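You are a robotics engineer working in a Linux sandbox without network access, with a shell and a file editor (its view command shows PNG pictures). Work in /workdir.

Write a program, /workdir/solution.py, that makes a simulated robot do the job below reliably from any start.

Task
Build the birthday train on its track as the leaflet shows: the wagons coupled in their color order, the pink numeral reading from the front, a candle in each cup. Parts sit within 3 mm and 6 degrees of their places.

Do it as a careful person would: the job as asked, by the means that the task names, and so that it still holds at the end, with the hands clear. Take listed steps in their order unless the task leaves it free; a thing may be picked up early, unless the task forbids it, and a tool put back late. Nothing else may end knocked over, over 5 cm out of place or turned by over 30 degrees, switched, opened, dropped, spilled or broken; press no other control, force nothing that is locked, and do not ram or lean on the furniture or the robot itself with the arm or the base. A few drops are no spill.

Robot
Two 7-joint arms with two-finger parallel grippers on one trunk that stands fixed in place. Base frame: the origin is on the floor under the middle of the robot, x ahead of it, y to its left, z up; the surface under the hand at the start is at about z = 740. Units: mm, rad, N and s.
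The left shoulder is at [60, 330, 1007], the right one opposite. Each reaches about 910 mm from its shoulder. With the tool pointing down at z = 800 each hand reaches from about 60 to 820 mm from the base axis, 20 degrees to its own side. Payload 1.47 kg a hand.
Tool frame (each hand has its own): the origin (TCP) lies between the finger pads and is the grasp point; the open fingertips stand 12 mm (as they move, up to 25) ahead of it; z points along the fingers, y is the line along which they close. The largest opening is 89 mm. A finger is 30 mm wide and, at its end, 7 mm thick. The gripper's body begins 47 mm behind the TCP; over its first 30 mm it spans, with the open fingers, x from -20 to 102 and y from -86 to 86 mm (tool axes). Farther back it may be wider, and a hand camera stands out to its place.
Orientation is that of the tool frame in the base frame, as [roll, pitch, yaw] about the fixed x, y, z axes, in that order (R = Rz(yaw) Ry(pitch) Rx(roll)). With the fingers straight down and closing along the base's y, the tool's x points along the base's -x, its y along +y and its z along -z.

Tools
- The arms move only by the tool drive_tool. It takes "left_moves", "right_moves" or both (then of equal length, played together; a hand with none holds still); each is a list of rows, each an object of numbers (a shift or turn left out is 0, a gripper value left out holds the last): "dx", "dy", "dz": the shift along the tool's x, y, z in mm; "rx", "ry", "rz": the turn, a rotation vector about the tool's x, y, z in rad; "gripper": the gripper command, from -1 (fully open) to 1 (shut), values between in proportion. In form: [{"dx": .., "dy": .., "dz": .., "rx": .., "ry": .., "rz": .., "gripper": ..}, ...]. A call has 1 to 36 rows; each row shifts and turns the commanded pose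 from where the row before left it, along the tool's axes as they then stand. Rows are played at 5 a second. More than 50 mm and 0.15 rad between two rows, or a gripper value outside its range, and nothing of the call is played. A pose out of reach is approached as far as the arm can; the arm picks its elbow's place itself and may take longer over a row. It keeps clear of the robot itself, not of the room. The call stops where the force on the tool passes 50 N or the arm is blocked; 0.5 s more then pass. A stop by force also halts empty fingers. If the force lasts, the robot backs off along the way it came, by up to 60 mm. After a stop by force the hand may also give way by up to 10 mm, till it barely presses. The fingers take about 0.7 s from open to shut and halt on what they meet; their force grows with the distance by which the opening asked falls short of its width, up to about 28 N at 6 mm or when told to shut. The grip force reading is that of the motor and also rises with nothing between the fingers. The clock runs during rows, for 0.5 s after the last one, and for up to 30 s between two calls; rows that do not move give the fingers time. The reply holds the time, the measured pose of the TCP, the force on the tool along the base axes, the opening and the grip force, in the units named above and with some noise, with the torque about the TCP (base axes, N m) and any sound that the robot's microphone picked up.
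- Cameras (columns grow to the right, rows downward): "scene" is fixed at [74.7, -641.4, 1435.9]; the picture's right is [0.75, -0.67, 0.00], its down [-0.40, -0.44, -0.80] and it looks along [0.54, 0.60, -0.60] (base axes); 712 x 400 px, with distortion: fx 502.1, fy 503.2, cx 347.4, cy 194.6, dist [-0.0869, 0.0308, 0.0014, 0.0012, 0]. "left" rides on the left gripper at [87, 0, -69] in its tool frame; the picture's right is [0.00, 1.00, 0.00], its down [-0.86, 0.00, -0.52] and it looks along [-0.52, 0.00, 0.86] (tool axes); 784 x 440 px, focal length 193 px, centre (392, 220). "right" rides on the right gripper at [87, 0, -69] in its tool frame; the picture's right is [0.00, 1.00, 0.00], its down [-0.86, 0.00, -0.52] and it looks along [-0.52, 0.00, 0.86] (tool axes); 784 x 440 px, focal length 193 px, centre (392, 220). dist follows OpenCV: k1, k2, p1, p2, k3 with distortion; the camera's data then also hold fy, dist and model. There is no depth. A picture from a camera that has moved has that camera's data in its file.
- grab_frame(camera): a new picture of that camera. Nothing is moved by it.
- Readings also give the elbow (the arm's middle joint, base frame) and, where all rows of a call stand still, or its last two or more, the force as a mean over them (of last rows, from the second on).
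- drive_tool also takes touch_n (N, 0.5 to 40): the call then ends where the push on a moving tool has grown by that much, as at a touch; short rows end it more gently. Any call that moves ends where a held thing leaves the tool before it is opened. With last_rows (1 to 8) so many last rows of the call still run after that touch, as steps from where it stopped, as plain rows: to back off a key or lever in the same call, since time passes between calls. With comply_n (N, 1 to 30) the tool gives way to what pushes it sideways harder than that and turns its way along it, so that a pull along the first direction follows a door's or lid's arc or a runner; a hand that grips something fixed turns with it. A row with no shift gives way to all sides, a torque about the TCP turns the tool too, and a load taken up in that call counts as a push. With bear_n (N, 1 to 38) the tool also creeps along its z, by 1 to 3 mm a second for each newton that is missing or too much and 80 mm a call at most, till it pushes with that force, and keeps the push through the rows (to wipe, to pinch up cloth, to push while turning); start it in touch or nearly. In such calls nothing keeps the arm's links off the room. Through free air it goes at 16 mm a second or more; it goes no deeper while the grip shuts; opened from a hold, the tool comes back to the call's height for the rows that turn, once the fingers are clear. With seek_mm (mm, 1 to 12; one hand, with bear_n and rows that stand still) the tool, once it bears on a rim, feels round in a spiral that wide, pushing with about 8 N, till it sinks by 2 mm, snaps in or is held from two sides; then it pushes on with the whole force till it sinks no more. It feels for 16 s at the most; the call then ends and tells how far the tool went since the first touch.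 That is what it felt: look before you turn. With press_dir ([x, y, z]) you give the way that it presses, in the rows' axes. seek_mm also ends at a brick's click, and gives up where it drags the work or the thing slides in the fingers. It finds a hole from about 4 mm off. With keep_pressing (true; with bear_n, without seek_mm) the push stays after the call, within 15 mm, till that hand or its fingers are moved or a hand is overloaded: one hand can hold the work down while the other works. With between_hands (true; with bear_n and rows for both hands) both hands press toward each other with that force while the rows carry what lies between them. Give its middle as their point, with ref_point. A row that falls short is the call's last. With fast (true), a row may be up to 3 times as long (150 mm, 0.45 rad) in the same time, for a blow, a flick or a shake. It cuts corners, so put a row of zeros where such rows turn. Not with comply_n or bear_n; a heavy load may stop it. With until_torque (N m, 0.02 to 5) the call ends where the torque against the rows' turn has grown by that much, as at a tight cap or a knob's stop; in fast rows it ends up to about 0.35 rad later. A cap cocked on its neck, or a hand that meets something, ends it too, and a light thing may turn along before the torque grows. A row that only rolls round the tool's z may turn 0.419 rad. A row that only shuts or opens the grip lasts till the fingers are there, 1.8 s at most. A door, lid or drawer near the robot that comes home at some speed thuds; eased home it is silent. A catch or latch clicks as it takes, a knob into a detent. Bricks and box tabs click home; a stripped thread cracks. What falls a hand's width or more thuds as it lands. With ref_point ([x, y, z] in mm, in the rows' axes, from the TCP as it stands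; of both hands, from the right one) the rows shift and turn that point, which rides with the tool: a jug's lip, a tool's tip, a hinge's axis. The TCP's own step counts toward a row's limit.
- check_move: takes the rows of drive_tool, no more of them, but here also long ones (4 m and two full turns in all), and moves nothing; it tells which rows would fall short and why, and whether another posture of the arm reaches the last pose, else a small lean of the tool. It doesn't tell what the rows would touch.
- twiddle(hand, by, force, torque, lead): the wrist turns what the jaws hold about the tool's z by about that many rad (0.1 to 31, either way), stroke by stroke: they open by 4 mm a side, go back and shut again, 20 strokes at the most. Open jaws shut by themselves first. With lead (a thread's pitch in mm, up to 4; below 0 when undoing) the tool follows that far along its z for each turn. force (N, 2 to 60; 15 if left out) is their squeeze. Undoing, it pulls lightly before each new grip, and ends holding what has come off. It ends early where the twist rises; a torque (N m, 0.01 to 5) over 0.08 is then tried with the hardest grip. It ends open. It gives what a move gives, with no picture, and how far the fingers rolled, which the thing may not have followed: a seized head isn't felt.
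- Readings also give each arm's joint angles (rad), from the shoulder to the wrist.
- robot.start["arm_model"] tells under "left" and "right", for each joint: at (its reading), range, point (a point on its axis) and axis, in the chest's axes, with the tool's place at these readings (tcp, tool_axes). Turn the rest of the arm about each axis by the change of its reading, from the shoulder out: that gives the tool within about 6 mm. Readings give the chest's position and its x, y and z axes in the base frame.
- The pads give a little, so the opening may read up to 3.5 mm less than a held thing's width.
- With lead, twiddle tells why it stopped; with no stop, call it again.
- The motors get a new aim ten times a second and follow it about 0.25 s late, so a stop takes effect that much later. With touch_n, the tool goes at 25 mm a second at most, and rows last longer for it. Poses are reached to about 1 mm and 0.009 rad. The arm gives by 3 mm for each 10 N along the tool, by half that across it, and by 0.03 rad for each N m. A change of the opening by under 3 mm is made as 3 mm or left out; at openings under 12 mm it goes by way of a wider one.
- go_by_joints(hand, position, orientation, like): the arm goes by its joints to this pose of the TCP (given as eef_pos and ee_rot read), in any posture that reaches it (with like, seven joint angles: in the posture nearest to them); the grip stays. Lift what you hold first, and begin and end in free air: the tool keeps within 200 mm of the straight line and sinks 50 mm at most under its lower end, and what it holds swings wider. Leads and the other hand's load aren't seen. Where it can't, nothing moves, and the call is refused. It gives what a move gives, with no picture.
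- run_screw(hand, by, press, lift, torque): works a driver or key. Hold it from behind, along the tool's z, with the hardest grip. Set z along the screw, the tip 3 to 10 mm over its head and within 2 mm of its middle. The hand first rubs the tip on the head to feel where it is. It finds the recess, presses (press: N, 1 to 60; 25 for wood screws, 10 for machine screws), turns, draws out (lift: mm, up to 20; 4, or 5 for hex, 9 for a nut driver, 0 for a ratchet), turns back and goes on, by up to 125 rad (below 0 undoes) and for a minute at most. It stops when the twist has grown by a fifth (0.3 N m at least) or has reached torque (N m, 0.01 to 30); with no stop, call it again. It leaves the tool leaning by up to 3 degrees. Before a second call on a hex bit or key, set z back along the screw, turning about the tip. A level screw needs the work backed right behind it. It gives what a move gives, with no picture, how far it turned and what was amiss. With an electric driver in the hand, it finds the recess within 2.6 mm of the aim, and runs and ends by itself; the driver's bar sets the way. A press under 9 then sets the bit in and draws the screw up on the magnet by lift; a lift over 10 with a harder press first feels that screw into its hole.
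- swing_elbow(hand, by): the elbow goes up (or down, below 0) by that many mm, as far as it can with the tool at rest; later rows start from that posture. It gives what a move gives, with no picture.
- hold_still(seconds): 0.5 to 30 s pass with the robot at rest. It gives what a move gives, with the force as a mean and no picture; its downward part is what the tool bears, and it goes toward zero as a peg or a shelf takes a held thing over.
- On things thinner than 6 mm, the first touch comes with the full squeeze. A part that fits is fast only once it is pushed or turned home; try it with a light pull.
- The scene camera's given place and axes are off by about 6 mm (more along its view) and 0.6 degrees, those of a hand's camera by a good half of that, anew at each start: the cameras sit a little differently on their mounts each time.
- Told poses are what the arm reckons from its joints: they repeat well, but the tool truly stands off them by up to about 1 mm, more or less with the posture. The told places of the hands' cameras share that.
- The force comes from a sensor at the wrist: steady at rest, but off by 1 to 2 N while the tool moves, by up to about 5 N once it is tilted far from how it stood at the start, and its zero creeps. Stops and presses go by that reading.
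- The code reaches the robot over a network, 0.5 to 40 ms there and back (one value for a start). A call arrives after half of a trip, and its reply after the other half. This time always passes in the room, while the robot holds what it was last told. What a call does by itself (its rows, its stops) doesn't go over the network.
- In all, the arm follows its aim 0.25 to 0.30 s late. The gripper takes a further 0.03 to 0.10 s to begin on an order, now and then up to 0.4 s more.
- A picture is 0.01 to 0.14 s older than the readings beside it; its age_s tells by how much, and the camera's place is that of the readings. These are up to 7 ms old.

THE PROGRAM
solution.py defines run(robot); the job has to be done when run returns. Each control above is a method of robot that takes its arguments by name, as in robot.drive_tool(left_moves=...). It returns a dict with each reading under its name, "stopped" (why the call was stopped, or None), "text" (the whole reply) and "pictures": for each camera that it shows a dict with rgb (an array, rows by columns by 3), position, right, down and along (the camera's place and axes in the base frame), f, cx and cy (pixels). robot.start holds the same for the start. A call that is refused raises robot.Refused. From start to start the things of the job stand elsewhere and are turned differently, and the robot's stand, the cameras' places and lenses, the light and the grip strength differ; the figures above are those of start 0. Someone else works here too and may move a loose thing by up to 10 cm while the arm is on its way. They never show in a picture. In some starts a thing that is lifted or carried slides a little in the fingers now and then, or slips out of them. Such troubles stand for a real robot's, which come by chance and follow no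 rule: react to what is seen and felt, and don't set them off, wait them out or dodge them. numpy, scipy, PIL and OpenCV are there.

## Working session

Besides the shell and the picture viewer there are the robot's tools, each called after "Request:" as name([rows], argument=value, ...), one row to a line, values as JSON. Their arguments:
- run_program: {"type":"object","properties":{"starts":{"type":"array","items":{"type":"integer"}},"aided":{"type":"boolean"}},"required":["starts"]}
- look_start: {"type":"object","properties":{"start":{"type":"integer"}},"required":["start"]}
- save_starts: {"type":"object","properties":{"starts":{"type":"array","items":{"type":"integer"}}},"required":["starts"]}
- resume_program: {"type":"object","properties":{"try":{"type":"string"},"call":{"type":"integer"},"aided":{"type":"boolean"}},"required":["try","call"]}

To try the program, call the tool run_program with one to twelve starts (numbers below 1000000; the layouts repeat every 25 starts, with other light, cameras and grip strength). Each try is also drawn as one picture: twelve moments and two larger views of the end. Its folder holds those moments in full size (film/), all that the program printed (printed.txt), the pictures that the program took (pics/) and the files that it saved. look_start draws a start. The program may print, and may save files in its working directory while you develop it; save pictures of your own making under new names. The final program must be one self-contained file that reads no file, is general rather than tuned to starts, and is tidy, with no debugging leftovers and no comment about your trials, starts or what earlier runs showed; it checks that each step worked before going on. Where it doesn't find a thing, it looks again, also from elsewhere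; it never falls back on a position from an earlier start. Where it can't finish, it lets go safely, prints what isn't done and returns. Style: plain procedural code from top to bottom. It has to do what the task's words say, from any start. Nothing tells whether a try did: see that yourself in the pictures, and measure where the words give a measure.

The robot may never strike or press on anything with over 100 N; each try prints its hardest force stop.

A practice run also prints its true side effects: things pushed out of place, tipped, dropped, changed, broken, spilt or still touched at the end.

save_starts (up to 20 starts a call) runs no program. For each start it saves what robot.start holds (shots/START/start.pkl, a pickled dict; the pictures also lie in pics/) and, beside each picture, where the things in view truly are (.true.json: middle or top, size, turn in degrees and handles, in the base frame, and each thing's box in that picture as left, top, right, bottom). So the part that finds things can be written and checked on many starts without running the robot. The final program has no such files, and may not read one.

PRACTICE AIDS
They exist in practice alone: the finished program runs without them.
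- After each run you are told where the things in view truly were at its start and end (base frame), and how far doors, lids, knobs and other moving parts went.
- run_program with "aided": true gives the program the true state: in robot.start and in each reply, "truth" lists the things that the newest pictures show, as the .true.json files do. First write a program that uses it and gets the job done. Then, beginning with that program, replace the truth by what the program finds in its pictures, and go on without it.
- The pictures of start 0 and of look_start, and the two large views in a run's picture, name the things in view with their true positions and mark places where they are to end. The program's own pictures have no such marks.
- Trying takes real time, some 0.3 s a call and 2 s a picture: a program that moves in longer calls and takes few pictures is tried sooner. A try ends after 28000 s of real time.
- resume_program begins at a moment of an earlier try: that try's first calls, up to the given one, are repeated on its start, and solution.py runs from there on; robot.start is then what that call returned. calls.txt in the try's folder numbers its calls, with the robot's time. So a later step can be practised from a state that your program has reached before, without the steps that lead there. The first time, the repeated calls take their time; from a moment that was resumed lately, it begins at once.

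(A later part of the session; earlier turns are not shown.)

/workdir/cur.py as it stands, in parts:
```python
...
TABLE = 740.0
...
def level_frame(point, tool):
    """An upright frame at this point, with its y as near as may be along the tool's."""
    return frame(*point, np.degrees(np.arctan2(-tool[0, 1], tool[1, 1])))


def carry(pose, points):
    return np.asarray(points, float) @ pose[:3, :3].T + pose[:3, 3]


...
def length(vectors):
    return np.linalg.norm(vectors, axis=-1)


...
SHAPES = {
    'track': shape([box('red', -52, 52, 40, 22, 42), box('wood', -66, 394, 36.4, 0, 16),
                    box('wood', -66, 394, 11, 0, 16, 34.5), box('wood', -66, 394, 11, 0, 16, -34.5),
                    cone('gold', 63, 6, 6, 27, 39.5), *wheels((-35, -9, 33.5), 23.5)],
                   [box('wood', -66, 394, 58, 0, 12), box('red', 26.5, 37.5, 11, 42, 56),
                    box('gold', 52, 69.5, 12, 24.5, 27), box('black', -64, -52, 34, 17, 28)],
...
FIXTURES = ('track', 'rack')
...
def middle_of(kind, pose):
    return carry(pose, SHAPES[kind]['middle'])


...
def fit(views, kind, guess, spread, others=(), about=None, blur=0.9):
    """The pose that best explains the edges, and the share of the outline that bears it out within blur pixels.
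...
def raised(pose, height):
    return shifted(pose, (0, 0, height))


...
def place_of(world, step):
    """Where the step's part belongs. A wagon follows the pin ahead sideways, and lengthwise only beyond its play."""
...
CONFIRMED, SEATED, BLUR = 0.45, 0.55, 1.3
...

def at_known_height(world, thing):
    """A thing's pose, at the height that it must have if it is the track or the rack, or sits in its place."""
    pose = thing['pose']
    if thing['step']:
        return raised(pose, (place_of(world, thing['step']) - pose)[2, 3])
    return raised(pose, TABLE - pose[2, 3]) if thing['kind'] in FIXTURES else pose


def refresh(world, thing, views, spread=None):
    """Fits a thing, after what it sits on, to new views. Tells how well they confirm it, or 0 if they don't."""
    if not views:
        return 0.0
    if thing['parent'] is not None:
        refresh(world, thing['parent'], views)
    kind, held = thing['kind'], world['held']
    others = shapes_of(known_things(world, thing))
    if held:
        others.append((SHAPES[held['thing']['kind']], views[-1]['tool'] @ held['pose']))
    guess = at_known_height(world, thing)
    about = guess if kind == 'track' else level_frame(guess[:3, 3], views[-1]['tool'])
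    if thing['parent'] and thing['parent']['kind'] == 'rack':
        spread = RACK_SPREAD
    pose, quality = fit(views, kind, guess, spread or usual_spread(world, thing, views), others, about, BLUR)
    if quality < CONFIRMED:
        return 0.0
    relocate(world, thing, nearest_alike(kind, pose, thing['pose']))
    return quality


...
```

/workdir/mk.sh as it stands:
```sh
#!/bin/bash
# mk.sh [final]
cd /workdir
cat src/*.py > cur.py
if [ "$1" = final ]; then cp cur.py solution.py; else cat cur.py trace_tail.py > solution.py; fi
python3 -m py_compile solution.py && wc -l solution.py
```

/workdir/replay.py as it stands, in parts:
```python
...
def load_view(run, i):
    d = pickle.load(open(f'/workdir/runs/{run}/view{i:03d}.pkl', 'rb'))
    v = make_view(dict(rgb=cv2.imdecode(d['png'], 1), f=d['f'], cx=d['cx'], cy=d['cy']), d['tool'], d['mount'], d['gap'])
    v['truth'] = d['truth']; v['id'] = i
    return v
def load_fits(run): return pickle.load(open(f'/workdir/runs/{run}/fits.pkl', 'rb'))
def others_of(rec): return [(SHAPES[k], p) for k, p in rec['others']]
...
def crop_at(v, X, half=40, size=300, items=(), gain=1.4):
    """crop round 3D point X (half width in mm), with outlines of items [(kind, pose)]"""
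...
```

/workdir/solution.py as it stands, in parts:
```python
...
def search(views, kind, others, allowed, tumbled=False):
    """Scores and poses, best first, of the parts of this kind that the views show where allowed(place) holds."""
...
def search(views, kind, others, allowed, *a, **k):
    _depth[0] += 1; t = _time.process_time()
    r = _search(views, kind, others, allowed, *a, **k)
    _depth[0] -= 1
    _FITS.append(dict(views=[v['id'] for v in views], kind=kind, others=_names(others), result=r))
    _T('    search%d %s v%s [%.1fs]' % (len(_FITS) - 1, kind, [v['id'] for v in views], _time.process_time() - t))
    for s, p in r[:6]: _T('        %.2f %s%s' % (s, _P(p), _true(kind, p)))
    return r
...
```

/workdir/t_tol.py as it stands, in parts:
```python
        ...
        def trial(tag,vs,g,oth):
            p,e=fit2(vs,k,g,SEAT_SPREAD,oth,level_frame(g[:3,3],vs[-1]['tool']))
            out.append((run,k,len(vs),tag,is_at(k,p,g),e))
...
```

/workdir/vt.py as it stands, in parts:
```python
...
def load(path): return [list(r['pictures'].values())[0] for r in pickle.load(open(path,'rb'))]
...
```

```bash
cd /workdir && sed -n '306,345p;388,402p;444,456p;500,512p;556,578p;596,645p' runs/026_start87/trace.txt | cut -c1-230
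```

```text
  179.7 work_on ========== smoke stack
  179.7   plan_transfer stack left final=True w25.0 take(592.0 363.5 770.7 | y-26.7 p-45.3 r180.0) give(585.5 229.4 855.8 | y-88.3 p35.0 r180.0) [0.1s]
  179.7    #108 check: every row is in reach
  179.7 pick_up 
  197.5    #109 left 27 rows  -> [592.3 363.6 815.7] gap 88.8 F [-0.1 -0.6 -0.4] 
  198.5    #110 left 1 rows -0.14864864864864868 -> [592.3 363.5 815.7] gap 50.8 F [ 0.  -0.5 -0.4] 
  198.5    #111 grab_frame {'camera': 'left'}
  198.5   make_view v24 (592.3 363.5 815.7 | y-26.7 p-45.3 r179.9) [0.1s]
  198.5     fit59 stack v[24] q0.86 (624.4 347.2 745.3 | y-26.9 p-80.9 r0.9) moved(-0.0 0.1 -0.1) 0.9deg TRUE err(-0.5 0.0 -3.2) yaw 69.0
  199.6    #112 left 2 rows  -> [591.5 363.2 803.2] gap 50.8 F [-0.2 -0.5 -0.6] 
  202.0    #113 left 9 rows {'touch_n': 5} -> [591.8 362.7 770.3] gap 50.8 F [-0.2 -0.6 -0.5] 
  202.0   lower False (33.0, 4, 5) [0.0s]
  202.0    #114 grab_frame {'camera': 'left'}
  202.0   make_view v25 (591.8 362.7 770.3 | y-25.8 p-46.1 r-179.9) [0.1s]
  202.0     fit60 stack v[25] q0.93 (624.7 346.9 745.2 | y-26.8 p-79.6 r0.7) moved(0.3 -0.3 -0.0) 1.3deg TRUE err(-0.1 -0.3 -2.9) yaw 69.0
  202.0     fit61 stack v[24, 25] q0.90 (624.7 347.1 744.9 | y-27.1 p-78.8 r1.2) moved(-0.1 0.2 -0.3) 0.8deg TRUE err(-0.1 -0.2 -3.0) yaw 69.0
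  203.1    #115 left 2 rows  -> [593.1 363.  770.2] gap 50.8 F [-0.2  0.  -0.8] 
  204.3    #116 left 1 rows 1.0 -> [592.9 363.  770.1] gap 24.8 F [-0.3 -0.3 -0.7] 
  204.3 feel_in 
  210.0    #117 left 21 rows  -> [585.2 230.2 881.1] gap 24.8 F [ 0.5 -0.2 -0.1] 
  210.0    #118 grab_frame {'camera': 'left'}
  210.0   make_view v26 (585.2 230.2 881.1 | y-88.2 p35.2 r-179.8) [0.1s]
  210.0     fit62 track v[26] q0.69 (584.8 213.2 740.5 | y-90.0 p0.0 r-0.0) moved(-0.3 0.0 0.5) 0.1deg TRUE err(-0.1 -1.8 -27.6) yaw -90.0
  210.0     fit63 boiler v[26] q0.62 (584.7 232.5 774.0 | y-88.0 p0.3 r-0.4) moved(-0.1 -0.4 -0.2) 0.4deg TRUE err(-0.2 -1.1 -0.5) yaw -90.0
  210.0     fit64 stack v[26] q0.78 (584.7 248.4 841.5 | y-88.3 p0.5 r0.0) moved(-0.1 0.4 0.1) 0.5deg TRUE err(-0.3 3.2 -0.9) yaw 24.0
  210.0     fit65 stack v[26] q0.85 (584.6 249.4 841.5 | y-88.3 p2.2 r-0.2) moved(-0.2 1.4 4.1) 2.2deg TRUE err(-0.3 3.8 -0.9) yaw 24.0
  210.0     fit66 stack v[26] q0.85 (584.6 250.3 841.2 | y-88.3 p1.7 r-0.2) moved(-0.1 2.3 -0.2) 1.7deg TRUE err(-0.3 4.9 -1.2) yaw 24.0
  211.1    #119 left 2 rows  -> [585.7 230.1 872.6] gap 24.8 F [ 0.4 -0.3 -0.1] 
  211.1    #120 grab_frame {'camera': 'left'}
  211.1   make_view v27 (585.7 230.1 872.6 | y-87.6 p34.7 r-179.6) [0.1s]
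  211.1     fit67 track v[27] q0.63 (584.7 213.2 739.4 | y-90.1 p0.0 r-0.0) moved(-0.1 0.0 -0.6) 0.1deg TRUE err(-0.4 -1.8 -28.7) yaw -90.0
  211.1     fit68 boiler v[27] q0.62 (584.9 233.1 773.2 | y-88.3 p0.3 r-0.4) moved(0.3 0.6 0.1) 0.2deg TRUE err(0.0 -0.6 -1.3) yaw -90.0
  211.1     fit69 stack v[27] q0.79 (585.2 248.2 832.8 | y-87.8 p0.3 r0.1) moved(-0.0 0.3 -0.1) 0.3deg TRUE err(0.1 3.1 -1.6) yaw 24.0
  211.1     fit70 stack v[27] q0.84 (585.1 249.0 832.7 | y-87.9 p1.5 r0.0) moved(-0.1 1.1 3.9) 1.5deg TRUE err(0.1 3.6 -1.6) yaw 24.0
  211.1     fit71 stack v[27] q0.90 (585.1 250.2 832.4 | y-87.9 p1.0 r-0.0) moved(-0.1 2.3 -0.4) 1.0deg TRUE err(0.1 4.9 -1.9) yaw 24.0
  212.3    #121 left 2 rows  -> [585.4 231.  869.7] gap 24.8 F [ 0.6  0.1 -0.1] 
  213.9    #122 left 12 rows {'touch_n': 3} -> [585.3 231.2 866. ] gap 24.8 F [ 0.6 -0.2  0.8] stopped in row 5 (left hand): the force on the tool changed by as much as was asked; the commanded pose now lies on the row's line, as 
  213.9   lower True (17.5, 1.5, 3) [0.0s]
  213.9   height_left 10.1 [0.0s]
  213.9   height_left 10.1 [0.0s]
  232.8    #138 left 2 rows  -> [585.1 230.7 869.1] gap 24.8 F [ 0.4 -0.3 -0.2] 
  233.9    #139 left 2 rows  -> [585.3 230.8 872. ] gap 24.8 F [ 0.1  0.  -0.3] 
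  233.9    #140 grab_frame {'camera': 'left'}
  233.9   make_view v28 (585.3 230.8 872.0 | y-88.2 p34.6 r-179.8) [0.1s]
  233.9     fit72 track v[28] q0.71 (584.8 213.2 739.7 | y-90.0 p0.0 r-0.0) moved(0.1 0.0 -0.3) 0.1deg TRUE err(-0.1 -1.8 -28.4) yaw -90.0
  233.9     fit73 boiler v[28] q0.67 (585.3 233.4 773.3 | y-88.0 p0.3 r-0.4) moved(0.3 0.3 -0.1) 0.2deg TRUE err(0.4 -0.3 -1.2) yaw -90.0
  233.9     fit74 stack v[28] q0.82 (584.8 249.1 832.1 | y-88.3 p0.6 r-0.1) moved(0.1 0.3 -0.0) 0.3deg TRUE err(-0.1 3.0 -1.2) yaw 24.0
  233.9     fit75 stack v[28] q0.84 (584.8 249.8 832.1 | y-88.3 p1.4 r-0.1) moved(0.0 0.9 4.0) 1.2deg TRUE err(-0.1 3.4 -1.2) yaw 24.0
  233.9     fit76 stack v[28] q0.89 (584.8 250.8 831.8 | y-88.3 p1.0 r-0.1) moved(0.0 2.0 -0.3) 0.8deg TRUE err(-0.2 4.6 -1.5) yaw 24.0
  235.0    #141 left 2 rows  -> [585.4 230.7 869.7] gap 24.8 F [ 0.2 -0.4 -0.2] 
  236.5    #142 left 12 rows {'touch_n': 3} -> [585.3 230.5 866.3] gap 24.8 F [-0.1 -0.1  0.5] stopped in row 4 (left hand): the force on the tool changed by as much as was asked; the commanded pose now lies on the row's line, as 
  236.5   lower True (17.5, 1.5, 3) [0.0s]
  236.5   height_left 10.1 [0.0s]
  236.5   height_left 10.1 [0.0s]
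  236.5   height_left 10.1 [0.0s]
  255.1    #158 left 2 rows  -> [586.2 230.6 869.3] gap 24.8 F [ 0.4 -0.2 -0.5] 
  256.1    #159 left 2 rows  -> [585.1 230.9 872.7] gap 24.8 F [ 0.2 -0.1 -0.2] 
  256.1    #160 grab_frame {'camera': 'left'}
  256.1   make_view v29 (585.1 230.9 872.7 | y-88.1 p34.0 r-179.6) [0.0s]
  256.1     fit77 track v[29] q0.69 (584.8 213.2 739.5 | y-90.0 p0.0 r-0.0) moved(-0.0 0.0 -0.5) 0.0deg TRUE err(-0.1 -1.8 -28.6) yaw -90.0
  256.1     fit78 boiler v[29] q0.66 (585.3 233.8 773.2 | y-87.8 p0.3 r-0.4) moved(0.1 0.4 0.0) 0.2deg TRUE err(0.4 0.1 -1.3) yaw -90.0
  256.1     fit79 stack v[29] q0.78 (584.8 249.1 832.7 | y-88.4 p0.4 r0.1) moved(0.0 0.3 0.1) 0.5deg TRUE err(-0.2 3.0 -0.7) yaw 23.0
  256.1     fit80 stack v[29] q0.87 (584.8 249.7 832.7 | y-88.4 p1.3 r0.1) moved(0.0 0.9 4.1) 1.4deg TRUE err(-0.2 3.3 -0.7) yaw 23.0
  256.1     fit81 stack v[29] q0.88 (584.8 250.4 832.5 | y-88.4 p1.1 r0.1) moved(0.0 1.6 -0.1) 1.2deg TRUE err(-0.2 4.1 -0.8) yaw 23.0
  257.2    #161 left 2 rows  -> [584.7 232.2 870.6] gap 24.8 F [ 0.1 -0.3 -0.2] 
  258.9    #162 left 12 rows {'touch_n': 3} -> [585.1 232.2 866.5] gap 24.8 F [ 0.  -0.5  0.4] stopped in row 6 (left hand): the force on the tool changed by as much as was asked; the commanded pose now lies on the row's line, as 
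  258.9   lower True (17.5, 1.5, 3) [0.0s]
  258.9   height_left 10.1 [0.0s]
  277.6    #178 left 2 rows  -> [585.5 231.5 869.4] gap 24.8 F [ 0.  -0.3 -0.4] 
  278.6    #179 left 2 rows  -> [585.4 231.3 872.4] gap 24.8 F [ 0.  -0.2 -0.3] 
  278.6    #180 grab_frame {'camera': 'left'}
  278.6   make_view v30 (585.4 231.3 872.4 | y-87.7 p32.9 r-179.8) [0.1s]
  278.6     fit82 track v[30] q0.68 (584.6 213.2 739.6 | y-90.0 p0.0 r-0.0) moved(-0.2 0.0 -0.4) 0.0deg TRUE err(-0.3 -1.8 -28.5) yaw -90.0
  278.6     fit83 boiler v[30] q0.64 (585.1 233.8 773.2 | y-87.7 p0.3 r-0.4) moved(-0.1 0.1 -0.1) 0.1deg TRUE err(0.2 0.2 -1.3) yaw -90.0
  278.6     fit84 stack v[30] q0.89 (584.9 249.4 832.1 | y-87.9 p0.2 r-0.0) moved(0.0 0.1 0.0) 0.0deg TRUE err(-0.1 3.3 -1.3) yaw 24.0
  278.6     fit85 stack v[30] q0.89 (584.9 249.5 832.0 | y-87.9 p0.2 r0.0) moved(0.0 0.2 4.0) 0.1deg TRUE err(-0.1 3.4 -1.3) yaw 24.0
  278.6     fit86 stack v[30] q0.91 (584.9 250.4 831.7 | y-87.9 p-0.3 r-0.1) moved(0.0 1.1 -0.3) 0.5deg TRUE err(-0.1 4.5 -1.6) yaw 24.0
  279.8    #181 left 2 rows  -> [584.8 230.4 869.3] gap 24.8 F [ 0.  -0.4 -0.1] 
  281.2    #182 left 12 rows {'touch_n': 3} -> [584.9 230.2 866.7] gap 24.8 F [-0.1 -0.5  0.2] stopped in row 4 (left hand): the force on the tool changed by as much as was asked; the commanded pose now lies on the row's line, as 
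  281.2   lower True (17.5, 1.5, 3) [0.0s]
  281.2   height_left 10.2 [0.0s]
  300.0    #198 left 2 rows  -> [585.2 233.  869.8] gap 24.8 F [-0.2 -0.5 -0.2] 
  300.0 !!!!! SETBACK it does not go in
  300.0 recover 
  300.0 put_away 
  300.0    #199 check: every row is in reach
  300.0 set_down 
  304.0    #200 left 17 rows  -> [419.7 301.9 822. ] gap 24.8 F [-0.2 -0.4 -0.3] 
  304.0    #201 grab_frame {'camera': 'left'}
  304.0   make_view v31 (419.7 301.9 822.0 | y-90.1 p32.7 r179.7) [0.0s]
  304.0     fit87 stack v[31] q0.86 (419.6 320.0 781.6 | y-89.9 p0.0 r-0.3) moved(0.1 0.1 -0.0) 0.1deg TRUE err(-0.3 3.9 -1.8) yaw 21.0
  304.0     fit88 stack v[31] q0.85 (419.6 320.1 781.5 | y-89.9 p-0.1 r-0.3) moved(0.1 0.2 3.9) 0.3deg TRUE err(-0.3 4.1 -1.9) yaw 21.0
  304.0     fit89 stack v[31] q0.86 (419.6 320.8 781.3 | y-89.9 p-0.4 r-0.3) moved(0.1 1.0 -0.4) 0.6deg TRUE err(-0.3 5.0 -2.1) yaw 21.0
  305.1    #202 left 2 rows  -> [419.9 301.8 816.1] gap 24.8 F [ 0.2 -0.4 -0.3] 
  311.4    #203 left 32 rows {'touch_n': 3} -> [419.5 301.  778.7] gap 24.8 F [-0.3 -0.7  0.4] stopped in row 28 (left hand): the force on the tool changed by as much as was asked; the commanded pose now lies on the row's line, as
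  311.4   lower True (47, 1.5, 3) [0.0s]
  311.4 let_go 
  312.4    #204 left 1 rows 0.23423423423423417 -> [419.5 301.  778.7] gap 34.3 F [-0.4 -0.3 -0.2] 
  314.0    #205 left 5 rows  -> [419.3 301.2 824.6] gap 34.3 F [ 0.  -0.5 -0.4] 
  315.6    #206 left 5 rows  -> [420.  300.5 869.2] gap 34.3 F [ 0.  -0.4 -0.4] 
  315.6 work_on ========== smoke stack
  315.6 find_again 
  315.6 look_around 
  316.8    #207 left 1 rows -1.0 -> [419.3 301.5 869.4] gap 88.8 F [ 0.1 -0.6 -0.3] 
  330.8 work_on ========== smoke stack
  330.8   plan_transfer stack left final=True w25.0 take(419.7 315.2 782.5 | y16.9 p0.0 r-180.0) give(586.0 248.8 858.9 | y-89.9 p0.0 r180.0) [0.1s]
  330.8    #214 check: every row is in reach
  330.8 pick_up 
  341.7    #215 left 20 rows  -> [419.4 315.  827.5] gap 88.8 F [-0.4 -0.3 -0.2] 
  342.9    #216 left 1 rows -0.14864864864864868 -> [419.4 315.  827.5] gap 50.8 F [-0.3 -0.5 -0.3] 
  342.9    #217 grab_frame {'camera': 'left'}
  342.9   make_view v35 (419.4 315.0 827.5 | y17.0 p-0.1 r179.8) [0.1s]
  342.9     fit96 stack v[35] q0.96 (419.5 315.4 738.4 | y16.0 p0.0 r-0.0) moved(-0.2 0.2 -0.5) 0.1deg TRUE err(-0.5 0.4 -0.9) yaw 21.0
  344.0    #218 left 2 rows  -> [419.2 314.8 814.9] gap 50.8 F [-0.4 -0.2 -0.3] 
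  346.4    #219 left 9 rows {'touch_n': 5} -> [419.2 314.7 781.7] gap 50.8 F [ 0.3 -0.5 -1. ] 
  346.4   lower False (33.0, 4, 5) [0.0s]
  346.4    #220 grab_frame {'camera': 'left'}
  346.4   make_view v36 (419.2 314.7 781.7 | y17.0 p-0.1 r179.8) [0.0s]
  346.4     fit97 stack v[36] q0.95 (418.8 315.3 738.1 | y15.9 p0.0 r-0.0) moved(-0.7 -0.1 -0.3) 0.1deg TRUE err(-1.2 0.3 -1.2) yaw 21.0
  346.4     fit98 stack v[35, 36] q0.98 (418.4 315.2 737.6 | y15.9 p0.0 r0.0) moved(-0.4 -0.1 -0.6) 0.0deg TRUE err(-1.6 0.2 -1.8) yaw 21.0
  347.6    #221 left 2 rows  -> [418.  315.4 781.2] gap 50.8 F [-0.3 -0.1 -0.4] 
  348.8    #222 left 1 rows 1.0 -> [418.1 315.3 781.3] gap 24.8 F [-0.2 -0.3 -0.4] 
  348.8 feel_in 
  353.8    #223 left 22 rows  -> [586.1 248.5 885. ] gap 24.8 F [-0.6 -0.6 -0.3] 
  353.8    #224 grab_frame {'camera': 'left'}
  353.8   make_view v37 (586.1 248.5 885.0 | y-89.9 p-0.3 r-180.0) [0.0s]
  353.8     fit99 track v[37] q0.79 (584.8 213.2 739.4 | y-89.8 p0.0 r-0.0) moved(-1.1 -0.0 -0.6) 0.1deg TRUE err(0.4 -1.8 -28.7) yaw -90.0
  353.8     fit100 boiler v[37] q0.75 (584.9 234.0 773.1 | y-90.1 p0.3 r-0.4) moved(0.4 0.6 0.0) 0.2deg TRUE err(0.1 0.3 -1.3) yaw -90.0
  353.8     fit101 stack v[37] q0.93 (586.3 248.5 841.5 | y-89.9 p-0.0 r0.1) moved(0.1 0.3 0.2) 0.2deg TRUE err(0.2 1.5 -1.8) yaw -86.0
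  353.8     fit102 stack v[37] q0.93 (586.3 248.5 841.6 | y-89.9 p0.2 r0.3) moved(0.2 0.4 4.3) 0.4deg TRUE err(0.2 1.4 -1.7) yaw -86.0
  353.8     fit103 stack v[37] q0.93 (586.3 248.7 841.4 | y-89.9 p0.0 r0.2) moved(0.2 0.6 0.1) 0.3deg TRUE err(0.2 1.7 -1.9) yaw -86.0
  354.9    #225 left 2 rows  -> [585.  249.  875.6] gap 24.8 F [-0.4 -0.7 -0.3] 
  354.9    #226 grab_frame {'camera': 'left'}
  354.9   make_view v38 (585.0 249.0 875.6 | y-89.9 p-0.3 r-180.0) [0.0s]
  354.9     fit104 track v[38] q0.81 (584.6 213.2 739.6 | y-89.8 p0.0 r-0.0) moved(-0.2 0.0 -0.4) 0.0deg TRUE err(0.1 -1.8 -28.4) yaw -90.0
  354.9     fit105 boiler v[38] q0.62 (584.6 234.0 773.3 | y-90.1 p0.3 r-0.4) moved(-0.1 0.0 0.0) 0.0deg TRUE err(-0.2 0.4 -1.2) yaw -90.0
  354.9     fit106 stack v[38] q0.93 (585.2 248.9 832.1 | y-89.9 p-0.0 r0.1) moved(0.0 -0.0 0.0) 0.0deg TRUE err(0.1 2.0 -2.2) yaw -86.0
  354.9     fit107 stack v[38] q0.90 (585.2 248.9 832.2 | y-89.9 p-0.1 r0.1) moved(0.0 -0.0 4.1) 0.0deg TRUE err(0.1 1.9 -2.2) yaw -86.0
  354.9     fit108 stack v[38] q0.91 (585.2 248.8 832.3 | y-89.9 p-0.0 r0.1) moved(0.0 -0.1 0.2) 0.0deg TRUE err(0.1 1.8 -2.1) yaw -86.0
  356.1    #227 left 2 rows  -> [585.1 249.2 873.3] gap 24.8 F [-0.4 -0.4 -0.3] 
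  358.0    #228 left 12 rows {'touch_n': 3} -> [584.9 250.  867.5] gap 24.8 F [-0.3 -0.5 -0.2] stopped in row 7 (left hand): the force on the tool changed by as much as was asked; the commanded pose now lies on the row's line, as 
  358.0   lower True (17.5, 1.5, 3) [0.0s]
  358.0   height_left 7.9 [0.0s]
  358.0   height_left 7.9 [0.0s]
  360.2    #229 left 8 rows {'touch_n': 8} -> [584.8 249.8 857.7] gap 24.8 F [-0.8  0.1  2.2] 
  360.2   lower False (np.float64(10.933278606497197), 1.5, 8) [0.0s]
  360.2   height_left -1.9 [0.0s]
  360.2   height_left -1.9 [0.0s]
  360.2 let_go 
  361.2    #230 left 1 rows 0.23423423423423417 -> [584.8 249.9 856.1] gap 34.3 F [-0.4 -0.4 -0.1] 
  362.8    #231 left 5 rows  -> [585.1 249.5 901.7] gap 34.3 F [-0.2 -0.4 -0.5] 
  362.8    #232 grab_frame {'camera': 'left'}
  362.8   make_view v39 (585.1 249.5 901.7 | y-90.4 p-0.2 r179.8) [0.1s]
  362.8     fit109 track v[39] q0.76 (584.3 213.2 739.5 | y-89.8 p0.0 r-0.0) moved(-0.3 0.0 -0.5) 0.0deg TRUE err(-0.2 -1.8 -28.5) yaw -90.0
```

```bash
cd /workdir && cat replay.py; grep -n -A22 "purple wagon" runs/026_start110/trace.txt | cut -c1-220 | head -60
```

```text
"""Offline access to a traced run."""
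import pickle, glob
from dev import *
def load_view(run, i):
    d = pickle.load(open(f'/workdir/runs/{run}/view{i:03d}.pkl', 'rb'))
    v = make_view(dict(rgb=cv2.imdecode(d['png'], 1), f=d['f'], cx=d['cx'], cy=d['cy']), d['tool'], d['mount'], d['gap'])
    v['truth'] = d['truth']; v['id'] = i
    return v
def load_fits(run): return pickle.load(open(f'/workdir/runs/{run}/fits.pkl', 'rb'))
def others_of(rec): return [(SHAPES[k], p) for k, p in rec['others']]
def P(p):
    e = Rotation.from_matrix(p[:3, :3]).as_euler('xyz', degrees=True)
    return '(%.1f %.1f %.1f | y%.1f p%.1f r%.1f)' % (*p[:3, 3], e[2], e[1], e[0])
def crop_at(v, X, half=40, size=300, items=(), gain=1.4):
    """crop round 3D point X (half width in mm), with outlines of items [(kind, pose)]"""
    c = project(v, np.array(X, float)); depth = (np.array(X) - v['pose'][:3, 3]) @ v['pose'][:3, 2]
    s = size / (2 * half * v['f'] / depth)
    M = np.array([[s, 0, size / 2 - s * c[0]], [0, s, size / 2 - s * c[1]]])
    im = cv2.warpAffine(np.clip(v['rgb'][:, :, ::-1] * gain, 0, 255).astype(np.uint8), M, (size, size), flags=cv2.INTER_CUBIC)
    for (k, p), col in zip(items, [(0, 255, 0), (0, 0, 255), (255, 255, 0)] * 9):
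        pts = seen_edges(v, SHAPES[k], p, [])[0]
        for q in project(v, pts) @ M[:, :2].T + M[:, 2]: cv2.circle(im, tuple(np.rint(q).astype(int)), 0, col, 2)
    return im
216:  140.3 work_on ========== purple wagon
217-  140.3   plan_transfer purple left final=True w40 take(638.0 237.1 785.4 | y42.4 p-0.0 r-180.0) give(506.8 83.3 796.2 | y91.0 p0.0 r180.0) [0.3s]
218-  140.3    #78 check: every row is in reach
219-  140.3 pick_up 
220-  146.6    #79 left 26 rows  -> [637.9 237.  830.3] gap 34.1 F [ 0.6 -0.2  0. ] 
221-  147.7    #80 left 1 rows -0.4864864864864866 -> [637.9 236.9 830.3] gap 66.0 F [0.4 0.2 0. ] 
222-  147.7    #81 grab_frame {'camera': 'left'}
223-  147.7   make_view v23 (637.9 236.9 830.3 | y42.4 p0.1 r-179.9) [0.1s]
224-  147.7     fit54 purple v[23] q0.97 (638.2 237.1 739.3 | y-137.6 p-0.0 r0.0) moved(0.1 0.0 -1.0) 0.0deg TRUE err(0.0 0.9 -0.8) yaw -138.0
225-  147.7     fit55 purple v[23] q0.92 (638.1 237.0 739.1 | y-137.6 p-0.0 r0.0) moved(-0.1 -0.1 -0.2) 0.1deg TRUE err(-0.1 0.8 -1.0) yaw -138.0
226-  147.7     fit56 purple v[23] q0.83 (638.1 237.1 739.1 | y42.4 p0.0 r-0.0) moved(-0.0 -0.0 -0.2) 0.0deg TRUE err(-1.7 -0.7 -1.0) yaw -138.0
227-  148.9    #82 left 2 rows  -> [637.9 237.5 817.2] gap 66.0 F [0.5 0.  0.3] 
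228-  151.6    #83 left 9 rows {'touch_n': 5} -> [638.5 236.6 789. ] gap 66.3 F [0.5 0.6 1.3] stopped in row 9 (left hand): the force on the tool changed by as much as was asked; the commanded pose now lies on the row's 
229-  151.6   lower True (33.0, 4, 5) [0.0s]
230-  151.6 !!!!! SETBACK the fingers met something on the way down
231-  151.6 recover 
232-  153.2    #84 left 5 rows  -> [637.5 237.7 834. ] gap 66.0 F [ 0.4  0.6 -0.3] 
233:  153.2 work_on ========== purple wagon
234-  153.2 find_again 
235-  153.2 look_around 
236-  154.1    #85 left 1 rows -1.0 -> [638.1 236.9 833. ] gap 88.9 F [-0.1  0.  -0.1] 
237-  157.7    #86 left 15 rows  -> [638.7 237.6 899.5] gap 88.9 F [ 0.2  0.5 -0.3] 
238-  157.7    #87 grab_frame {'camera': 'left'}
239-  157.7   make_view v24 (638.7 237.6 899.5 | y100.6 p-11.8 r-179.9) [0.1s]
240-  163.0    #88 left 23 rows  -> [638.5 237.7 899.2] gap 88.9 F [ 0.2 -0.2 -0.1] 
241-  163.0    #89 grab_frame {'camera': 'left'}
242-  163.0   make_view v25 (638.5 237.7 899.2 | y-8.8 p-12.0 r-179.8) [0.1s]
243-  168.2    #90 left 23 rows  -> [638.6 237.9 899.6] gap 88.9 F [0.2 0.3 0.1] 
244-  168.2    #91 grab_frame {'camera': 'left'}
245-  168.2   make_view v26 (638.6 237.9 899.6 | y-118.8 p-12.1 r180.0) [0.1s]
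246-  168.2     fit57 track v[24, 25, 26] q0.85 (504.8 197.2 739.9 | y-89.2 p0.0 r0.0) moved(-0.1 -0.0 -0.1) 0.2deg TRUE err(0.0 -0.7 -28.1) yaw -89.0
247-  168.2     fit58 blue v[24, 25, 26] q0.84 (683.0 389.5 740.1 | y97.8 p0.0 r0.0) moved(0.4 -0.0 -0.0) 0.0deg TRUE err(0.1 -0.7 0.1) yaw 98.0
248-  168.2     fit59 orange v[24, 25, 26] q0.94 (743.2 196.8 739.8 | y89.1 p-0.0 r-0.0) moved(0.7 0.1 -0.3) 0.2deg TRUE err(0.2 -0.4 -0.3) yaw 89.0
249-  168.2     fit60 track v[24, 25, 26] q0.86 (504.9 197.2 739.9 | y-89.3 p0.0 r0.0) moved(0.1 -0.0 -0.1) 0.0deg TRUE err(0.0 -0.7 -28.1) yaw -89.0
250-  168.2     fit61 boiler v[24, 25, 26] q0.84 (505.3 216.6 774.0 | y-89.0 p0.2 r0.0) moved(0.0 -0.5 0.3) 0.7deg TRUE err(0.2 0.1 -0.5) yaw -89.0
251-  168.2     fit62 track v[24, 25, 26] q0.86 (504.9 197.2 740.0 | y-89.2 p0.0 r0.0) moved(-0.0 -0.0 -0.0) 0.0deg TRUE err(0.0 -0.8 -28.1) yaw -89.0
252-  168.2     fit63 cab v[24, 25, 26] q0.87 (505.3 164.2 781.9 | y-87.2 p-1.0 r-0.2) moved(0.3 -0.6 -0.1) 2.1deg TRUE err(0.3 -0.4 -0.1) yaw -179.0
253-  168.2     fit64 track v[24, 25, 26] q0.85 (504.9 197.2 740.0 | y-89.2 p0.0 r0.0) moved(0.0 -0.0 -0.0) 0.0deg TRUE err(0.0 -0.8 -28.1) yaw -89.0
254-  168.2     fit65 boiler v[24, 25, 26] q0.84 (505.3 216.6 774.0 | y-88.9 p0.2 r0.0) moved(0.0 -0.0 0.3) 0.1deg TRUE err(0.3 0.0 -0.5) yaw -89.0
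255-  168.2     fit66 stack v[24, 25, 26] q0.99 (504.9 231.6 816.6 | y-88.8 p0.0 r0.5) moved(0.3 -0.0 -0.2) 0.0deg TRUE err(0.7 0.6 0.2) yaw 23.0
--
261:  168.2 work_on ========== purple wagon
262-  168.2   plan_transfer purple left final=True w40 take(642.9 177.0 785.3 | y-137.3 p0.0 r-180.0) give(506.4 83.2 797.1 | y-89.2 p0.0 r180.0) [0.0s]
263-  168.2    #92 check: every row is in reach
264-  168.2 pick_up 
265-  172.8    #93 left 10 rows  -> [642.4 177.4 829.9] gap 88.9 F [0.3 0.2 0.2] 
266-  174.0    #94 left 1 rows -0.4864864864864866 -> [642.4 177.4 829.8] gap 66.0 F [ 0.5  0.1 -0.1] 
267-  174.0    #95 grab_frame {'camera': 'left'}
268-  174.0   make_view v27 (642.4 177.4 829.8 | y-137.2 p0.0 r179.9) [0.0s]
269-  174.0     fit71 purple v[27] q0.98 (642.9 177.2 739.5 | y-137.3 p0.0 r0.0) moved(0.0 0.2 -0.7) 0.0deg TRUE err(0.7 1.0 -0.6) yaw -137.0
270-  174.0     fit72 purple v[27] q0.92 (643.0 177.2 739.4 | y-137.3 p0.0 r0.0) moved(0.1 0.0 -0.1) 0.0deg TRUE err(0.8 1.0 -0.7) yaw -137.0
271-  174.0     fit73 purple v[27] q0.82 (643.0 177.3 739.3 | y42.8 p-0.0 r-0.0) moved(0.1 0.1 -0.2) 0.1deg TRUE err(-0.8 -0.5 -0.8) yaw -137.0
272-  175.1    #96 left 2 rows  -> [643.2 177.  817.3] gap 66.0 F [ 0.3  0.1 -0.3] 
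273-  177.5    #97 left 9 rows {'touch_n': 5} -> [642.5 176.7 783.8] gap 66.0 F [ 0.3  0.2 -0.2] 
274-  177.5   lower False (33.0, 4, 5) [0.0s]
275-  177.5    #98 grab_frame {'camera': 'left'}
276-  177.5   make_view v28 (642.5 176.7 783.8 | y-137.2 p0.0 r179.9) [0.1s]
277-  177.5     fit74 purple v[28] q0.91 (643.1 177.0 739.5 | y-137.2 p0.0 r0.0) moved(0.1 -0.2 -0.0) 0.0deg TRUE err(0.9 0.8 -0.6) yaw -137.0
278-  177.5     fit75 purple v[27, 28] q0.95 (643.1 177.1 739.4 | y-137.2 p0.0 r0.0) moved(0.0 0.1 -0.1) 0.0deg TRUE err(0.9 0.9 -0.7) yaw -137.0
279-  178.9    #99 left 1 rows 1.0 -> [643.1 176.6 784.5] gap 40.0 F [-0.1  0.2  2.1] 
```

```bash
cd /workdir && cat > t87.py <<'E'
from replay import *
run='026_start87'; F=load_fits(run)
ims=[]
for vi,fi in ((25,60),(27,69),(27,71),(30,84),(38,106)):
    v=load_view(run,vi); p=F[fi]['result'][0]
    X=middle_of('stack',p)
    ims.append(np.vstack([crop_at(v,X,35,300,[]),crop_at(v,X,35,300,[('stack',p)])]))
    print(vi,[ (t['name'],t['centre'],t.get('size')) for t in v['truth'] if t['name'] in('smoke stack','engine boiler')])
cv2.imwrite('t87.png',np.hstack(ims))
E
OMP_NUM_THREADS=1 python3 t87.py
```

```text
25 [('engine boiler', [585.0, 236.0, 801.0], [62.0, 32.0, 54.0]), ('smoke stack', [611.0, 354.0, 751.0], [25.0, 25.0, 31.0])]
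27 [('engine boiler', [585.0, 236.0, 801.0], [62.0, 32.0, 54.0]), ('smoke stack', [585.0, 245.0, 850.0], [25.0, 25.0, 31.0])]
27 [('engine boiler', [585.0, 236.0, 801.0], [62.0, 32.0, 54.0]), ('smoke stack', [585.0, 245.0, 850.0], [25.0, 25.0, 31.0])]
30 [('engine boiler', [585.0, 236.0, 801.0], [62.0, 32.0, 54.0]), ('smoke stack', [585.0, 246.0, 849.0], [25.0, 25.0, 31.0])]
38 [('engine boiler', [585.0, 236.0, 801.0], [62.0, 32.0, 54.0]), ('smoke stack', [585.0, 247.0, 850.0], [25.0, 25.0, 31.0])]
```

View /workdir/t87.png

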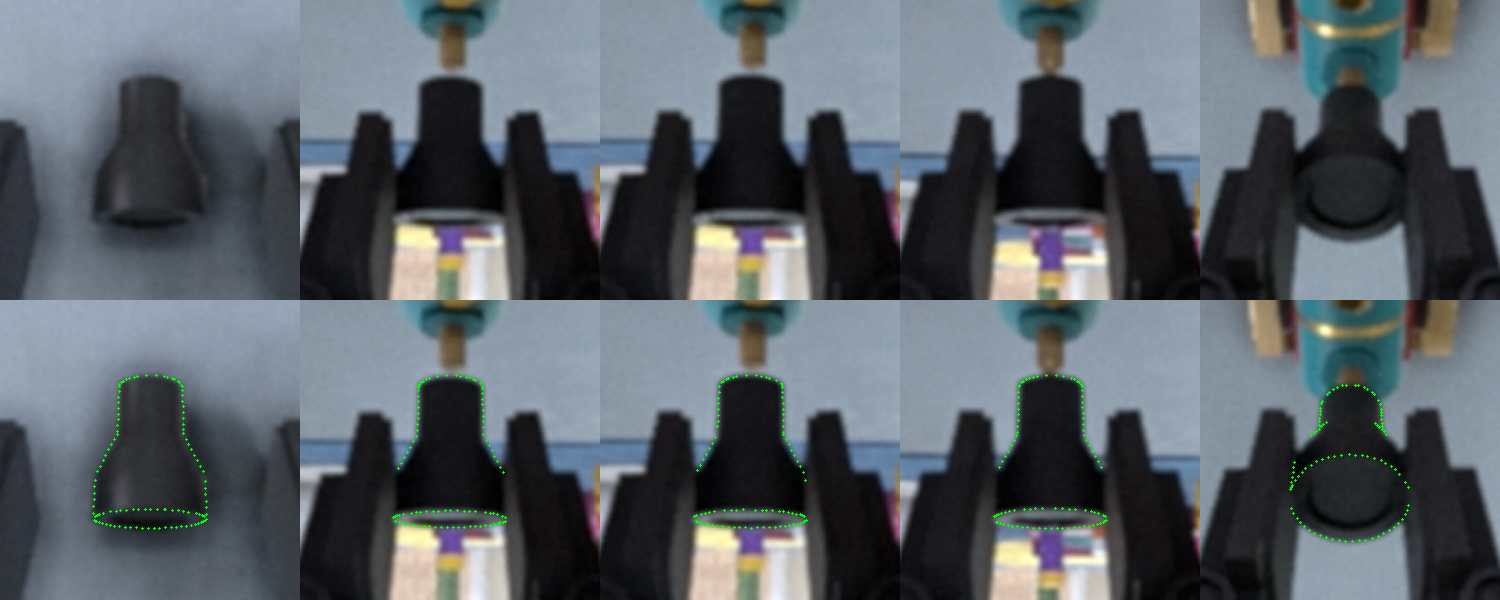

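```bash
cd /workdir && cat dev.py | head -20; cat > t_floor.py <<'E'
from replay import *
import sys
NAME = {'train track': 'track', 'engine boiler': 'boiler', 'smoke stack': 'stack', 'engine cab': 'cab', 'purple wagon': 'purple',
         'blue wagon': 'blue', 'orange wagon': 'orange', 'number four': 'numeral', 'candle cup': 'cup', 'birthday candle': 'candle'}
def err(kind,pose,truth):
    m = carry(pose, {'boiler': (-2.5, 0, 26.5)}.get(kind, SHAPES[kind]['middle']))
    c=[t for t in truth if NAME.get(t['name'])==kind]
    if not c: return None
    t=min(c,key=lambda t: length(np.array(t['centre'])-m)); return m-t['centre']
def floor(kind,pose):
    return raised(pose,max(0,TABLE-carry(pose,SHAPES[kind]['points'])[:,2].min()))
out=[]
for run in sorted(sum((glob.glob(f'/workdir/runs/{n}_start*') for n in sys.argv[1].split(',')),[])):
    run=run.split('/')[-1]
    try: F=load_fits(run)
    except Exception: continue
    for i,f in enumerate(F):
        if 'guess' in f and len(f['views'])==2 and tuple(f['spread'][:3])==(1,1,0.7) and f['kind']!='candle':
            k=f['kind']
            a=next(g for g in F[:i] if g['kind']==k and g['views']==f['views'][:1] and 'guess' in g)
            b=next(g for g in F[:i] if g['kind']==k and g['views']==f['views'][1:] and 'guess' in g)
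            V={j:load_view(run,j) for j in f['views']}
            res=[]
            for use in (0,1):
                p=a['guess']
                for g in (a,b,f):
                    if use: p=floor(k,p)
                    vs=[V[j] for j in g['views']]
                    p=fit(vs,k,p,g['spread'],others_of(g),level_frame(p[:3,3],vs[-1]['tool']),BLUR)[0]
                e=err(k,p,vs[-1]['truth'])
                if e is None: break
                R=level_frame(p[:3,3],vs[-1]['tool'])[:3,:3]
                res.append(e@R)
            if len(res)==2: out.append((k,p[2,2]>0.99,run,*res))
pickle.dump(out,open('t_floor_%s.pkl'%sys.argv[1],'wb'))
E
(OMP_NUM_THREADS=1 timeout 550 python3 t_floor.py 025,022 & OMP_NUM_THREADS=1 timeout 550 python3 t_floor.py 026,019; wait)
cat > t_floor2.py <<'E'
import pickle,glob,numpy as np
out=sum((pickle.load(open(f,'rb')) for f in glob.glob('t_floor_*.pkl')),[])
for k in sorted({o[0] for o in out}):
    e=np.array([(o[3],o[4]) for o in out if o[0]==k and o[1]])
    print(k,len(e),'old',e[:,0].mean(0).round(2),e[:,0].std(0).round(2),'new',e[:,1].mean(0).round(2),e[:,1].std(0).round(2))
for o in out:
    if not o[1]: print(o[0],o[2],o[3].round(1),o[4].round(1))
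E
python3 t_floor2.py
```

```text
import sys, pickle, glob, time, importlib.util, os
def build(out='/workdir/cur.py'):
    open(out,'w').write(''.join(open(f).read() for f in sorted(glob.glob('/workdir/src/*.py'))))
build()
from cur import *
import cur
from vt import tile
def tool_of(p):
    st=p['state']; h=p['hand']; r,pi,y=np.degrees(st[h+'_ee_rot']); return frame(*st[h+'_eef_pos'],y,pi,r)
NAME={'train track':'track','engine boiler':'boiler','smoke stack':'stack','engine cab':'cab','purple wagon':'purple','blue wagon':'blue','orange wagon':'orange','number four':'numeral','candle cup':'cup','birthday candle':'candle'}
def truth_poses(T):
    out=[]
    for t in T:
        k=NAME.get(t['name'])
        if k is None: continue
        dx={'track':-165,'purple':1.2,'blue':1.2,'orange':1.2,'boiler':2.5}.get(k,0)
        out.append((k,frame(*t['centre'][:2],746 if k=='candle' else 740,t['yaw'])@frame(dx)))
    c=np.array([P[:3,3] for k,P in out if k=='candle']); d=c[-1]-c[0]
    if len(c)==4: out.append(('rack',frame(*c.mean(0)[:2],740,np.degrees(np.arctan2(d[1],d[0])))))
    return out
blue 49 old [ 0.52  0.04 -0.75] [0.6  0.47 0.49] new [ 0.47  0.04 -0.68] [0.59 0.47 0.45]
boiler 51 old [ 0.17  0.04 -0.85] [0.56 0.38 0.5 ] new [ 0.09  0.04 -0.77] [0.55 0.38 0.46]
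cab 49 old [ 0.45  0.13 -0.81] [0.6  0.56 0.55] new [ 0.24  0.14 -0.54] [0.67 0.57 0.44]
cup 195 old [-0.11  0.08  0.12] [0.59 0.55 0.43] new [-0.17  0.08  0.19] [0.58 0.55 0.39]
numeral 51 old [ 0.45 -0.06 -0.25] [0.69 0.58 0.57] new [ 0.4  -0.06 -0.17] [0.65 0.59 0.51]
orange 50 old [ 0.23 -0.16 -0.63] [0.7  0.43 0.44] new [ 0.19 -0.16 -0.58] [0.7  0.43 0.4 ]
purple 51 old [ 0.53 -0.06 -0.85] [0.55 0.4  1.35] new [ 0.48 -0.07 -0.78] [0.54 0.4  1.32]
stack 49 old [ 0.65 -0.01 -0.44] [0.49 0.44 0.49] new [ 0.34 -0.01 -0.12] [0.45 0.44 0.36]
cup 026_start106 [ 0.2  0.5 -0.1] [-0.1  0.5  0.7]
cup 026_start106 [-1.5  0.6 -2.3] [-0.3  0.5  0.9]
stack 026_start87 [ 0.   0.3 -3. ] [0.6 0.6 0.3]
cup 022_start52 [0.  0.  0.7] [0.  0.  0.7]
cup 022_start52 [-0.4  0.2  0.5] [-0.4  0.2  0.6]
cup 025_start87 [-0.3 -0.3 -0.1] [-1.  -0.2  0.9]
cup 025_start87 [-0.4 -0.3 -1.8] [-0.2 -0.3  0.4]
```

```bash
cd /workdir && python3 - <<'E'
p='src/i_find.py'; s=open(p).read()
old=s[s.index('def at_known_height'):s.index('def refresh')]
new='''def at_known_height(world, thing):
    """A thing's pose, at the height that it must have as a fixture or in its place, and never sunk into the table."""
    kind, pose = thing['kind'], thing['pose']
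    if thing['step']:
        return raised(pose, (place_of(world, thing['step']) - pose)[2, 3])
    if kind in FIXTURES:
        return raised(pose, TABLE - pose[2, 3])
    return raised(pose, max(0, TABLE - carry(pose, SHAPES[kind]['points'])[:, 2].min()))


'''
s=s.replace(old,new); open(p,'w').write(s)
E
./mk.sh; awk 'length>120' cur.py | wc -l; python3 -m pyflakes cur.py 2>&1 | head; grep -n -E "=====|SETBACK|plan_transfer" runs/026_start106/trace.txt | sed -n '/cup 1/,/cup 2/p' | cut -c1-200
```

```text
1858 solution.py
0
python3.13: No module named pyflakes
446:  244.6 work_on ========== cup 1
447:  244.6   plan_transfer cup right final=True w22.0 take(662.1 -85.2 775.8 | y120.8 p-0.0 r-180.0) give(538.8 -28.5 809.2 | y-91.0 p0.0 r-180.0) [0.5s]
468:  272.2 !!!!! SETBACK it slipped out of the fingers
471:  273.8 work_on ========== cup 1
525:  314.5 work_on ========== cup 1
526:  314.5   plan_transfer cup right final=False w22.0 take(755.0 55.6 771.6 | y44.3 p-25.9 r180.0) give(680.0 16.6 772.8 | y90.0 p-28.0 r180.0) [5.4s]
557:  350.5 work_on ========== cup 1
592:  374.1 work_on ========== cup 1
593:  374.1   plan_transfer cup left final=False w22.0 take(679.2 36.6 768.9 | y-88.7 p-50.9 r-180.0) give(344.0 -29.2 772.1 | y-150.0 p35.0 r180.0) [5.7s]
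623:  403.9 work_on ========== cup 1
624:  403.9   plan_transfer cup left final=True w22.0 take(360.0 -20.0 775.9 | y30.0 p0.0 r180.0) give(538.7 -28.9 809.2 | y-90.9 p0.0 r-180.0) [0.4s]
672:  429.8 work_on ========== cup 2
```

```bash
cd /workdir && ./mk.sh final && cat > lint.py <<'E'
import ast,re,sys
src=open('solution.py').read(); tree=ast.parse(src)
loads=[n.id for n in ast.walk(tree) if isinstance(n,ast.Name) and isinstance(n.ctx,ast.Load)]
for n in tree.body:
    names=[]
    if isinstance(n,(ast.FunctionDef,ast.ClassDef)): names=[n.name]
    elif isinstance(n,ast.Assign): names=[m.id for t in n.targets for m in ast.walk(t) if isinstance(m,ast.Name)]
    elif isinstance(n,(ast.Import,ast.ImportFrom)): names=[a.asname or a.name for a in n.names]
    for x in names:
        if x not in loads: print('unused top-level',x)
top={n.name for n in tree.body if isinstance(n,ast.FunctionDef)}
for f in ast.walk(tree):
    if isinstance(f,ast.FunctionDef):
        st={m.id for m in ast.walk(f) if isinstance(m,ast.Name) and isinstance(m.ctx,ast.Store)}|{a.arg for a in f.args.args}
        ld={m.id for m in ast.walk(f) if isinstance(m,ast.Name) and isinstance(m.ctx,ast.Load)}
        for x in st-ld-{'_'}: print('unused local',f.name,x)
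        for x in st&top: print('shadows function',f.name,x)
for i,l in enumerate(src.split('\n'),1):
    if re.search(r'truth|trial[s ]|\bstarts?\b.*#|#.*\b(start|run|trial|try|debug)|open\(|print\(|pickle|TODO',l): print(i,l.strip()[:140])
E
python3 lint.py
```

```text
1761 solution.py
unused top-level run
shadows function stray wagon
shadows function true_up wagon
shadows function finish wagon
621 trials = [likeness(patch, kind, pose, slack) for patch in patches]
622 return np.average([trial[0] for trial in trials], weights=[trial[1] ** 2 + 1e-3 for trial in trials])
631 trials = best_first([likeness(patches[0], kind, pose, 20) for pose in poses])[:80 if tumbled else 5]
632 leaders += best_first([(cover(pose, 6), pose) for _, _, pose in trials])[:8 if tumbled else 2]
1097 for trial in range(12):
1105 if length((world['aim'][hand] - home(world, hand))[:3, 3]) > 10 and trial == 0:
1411 # Where to try when it doesn't go in: along and across the camera's line of sight.
1645 print(f"{step['name']}: it may have left its place")
1704 print(f"{step['name']}: {setback}")
1756 print('The train is built.')
1758 print('Giving up:', trouble)
1759 print('Not done:', ', '.join([step['name'] for step in open_steps(world)] + ['the last check']))
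```

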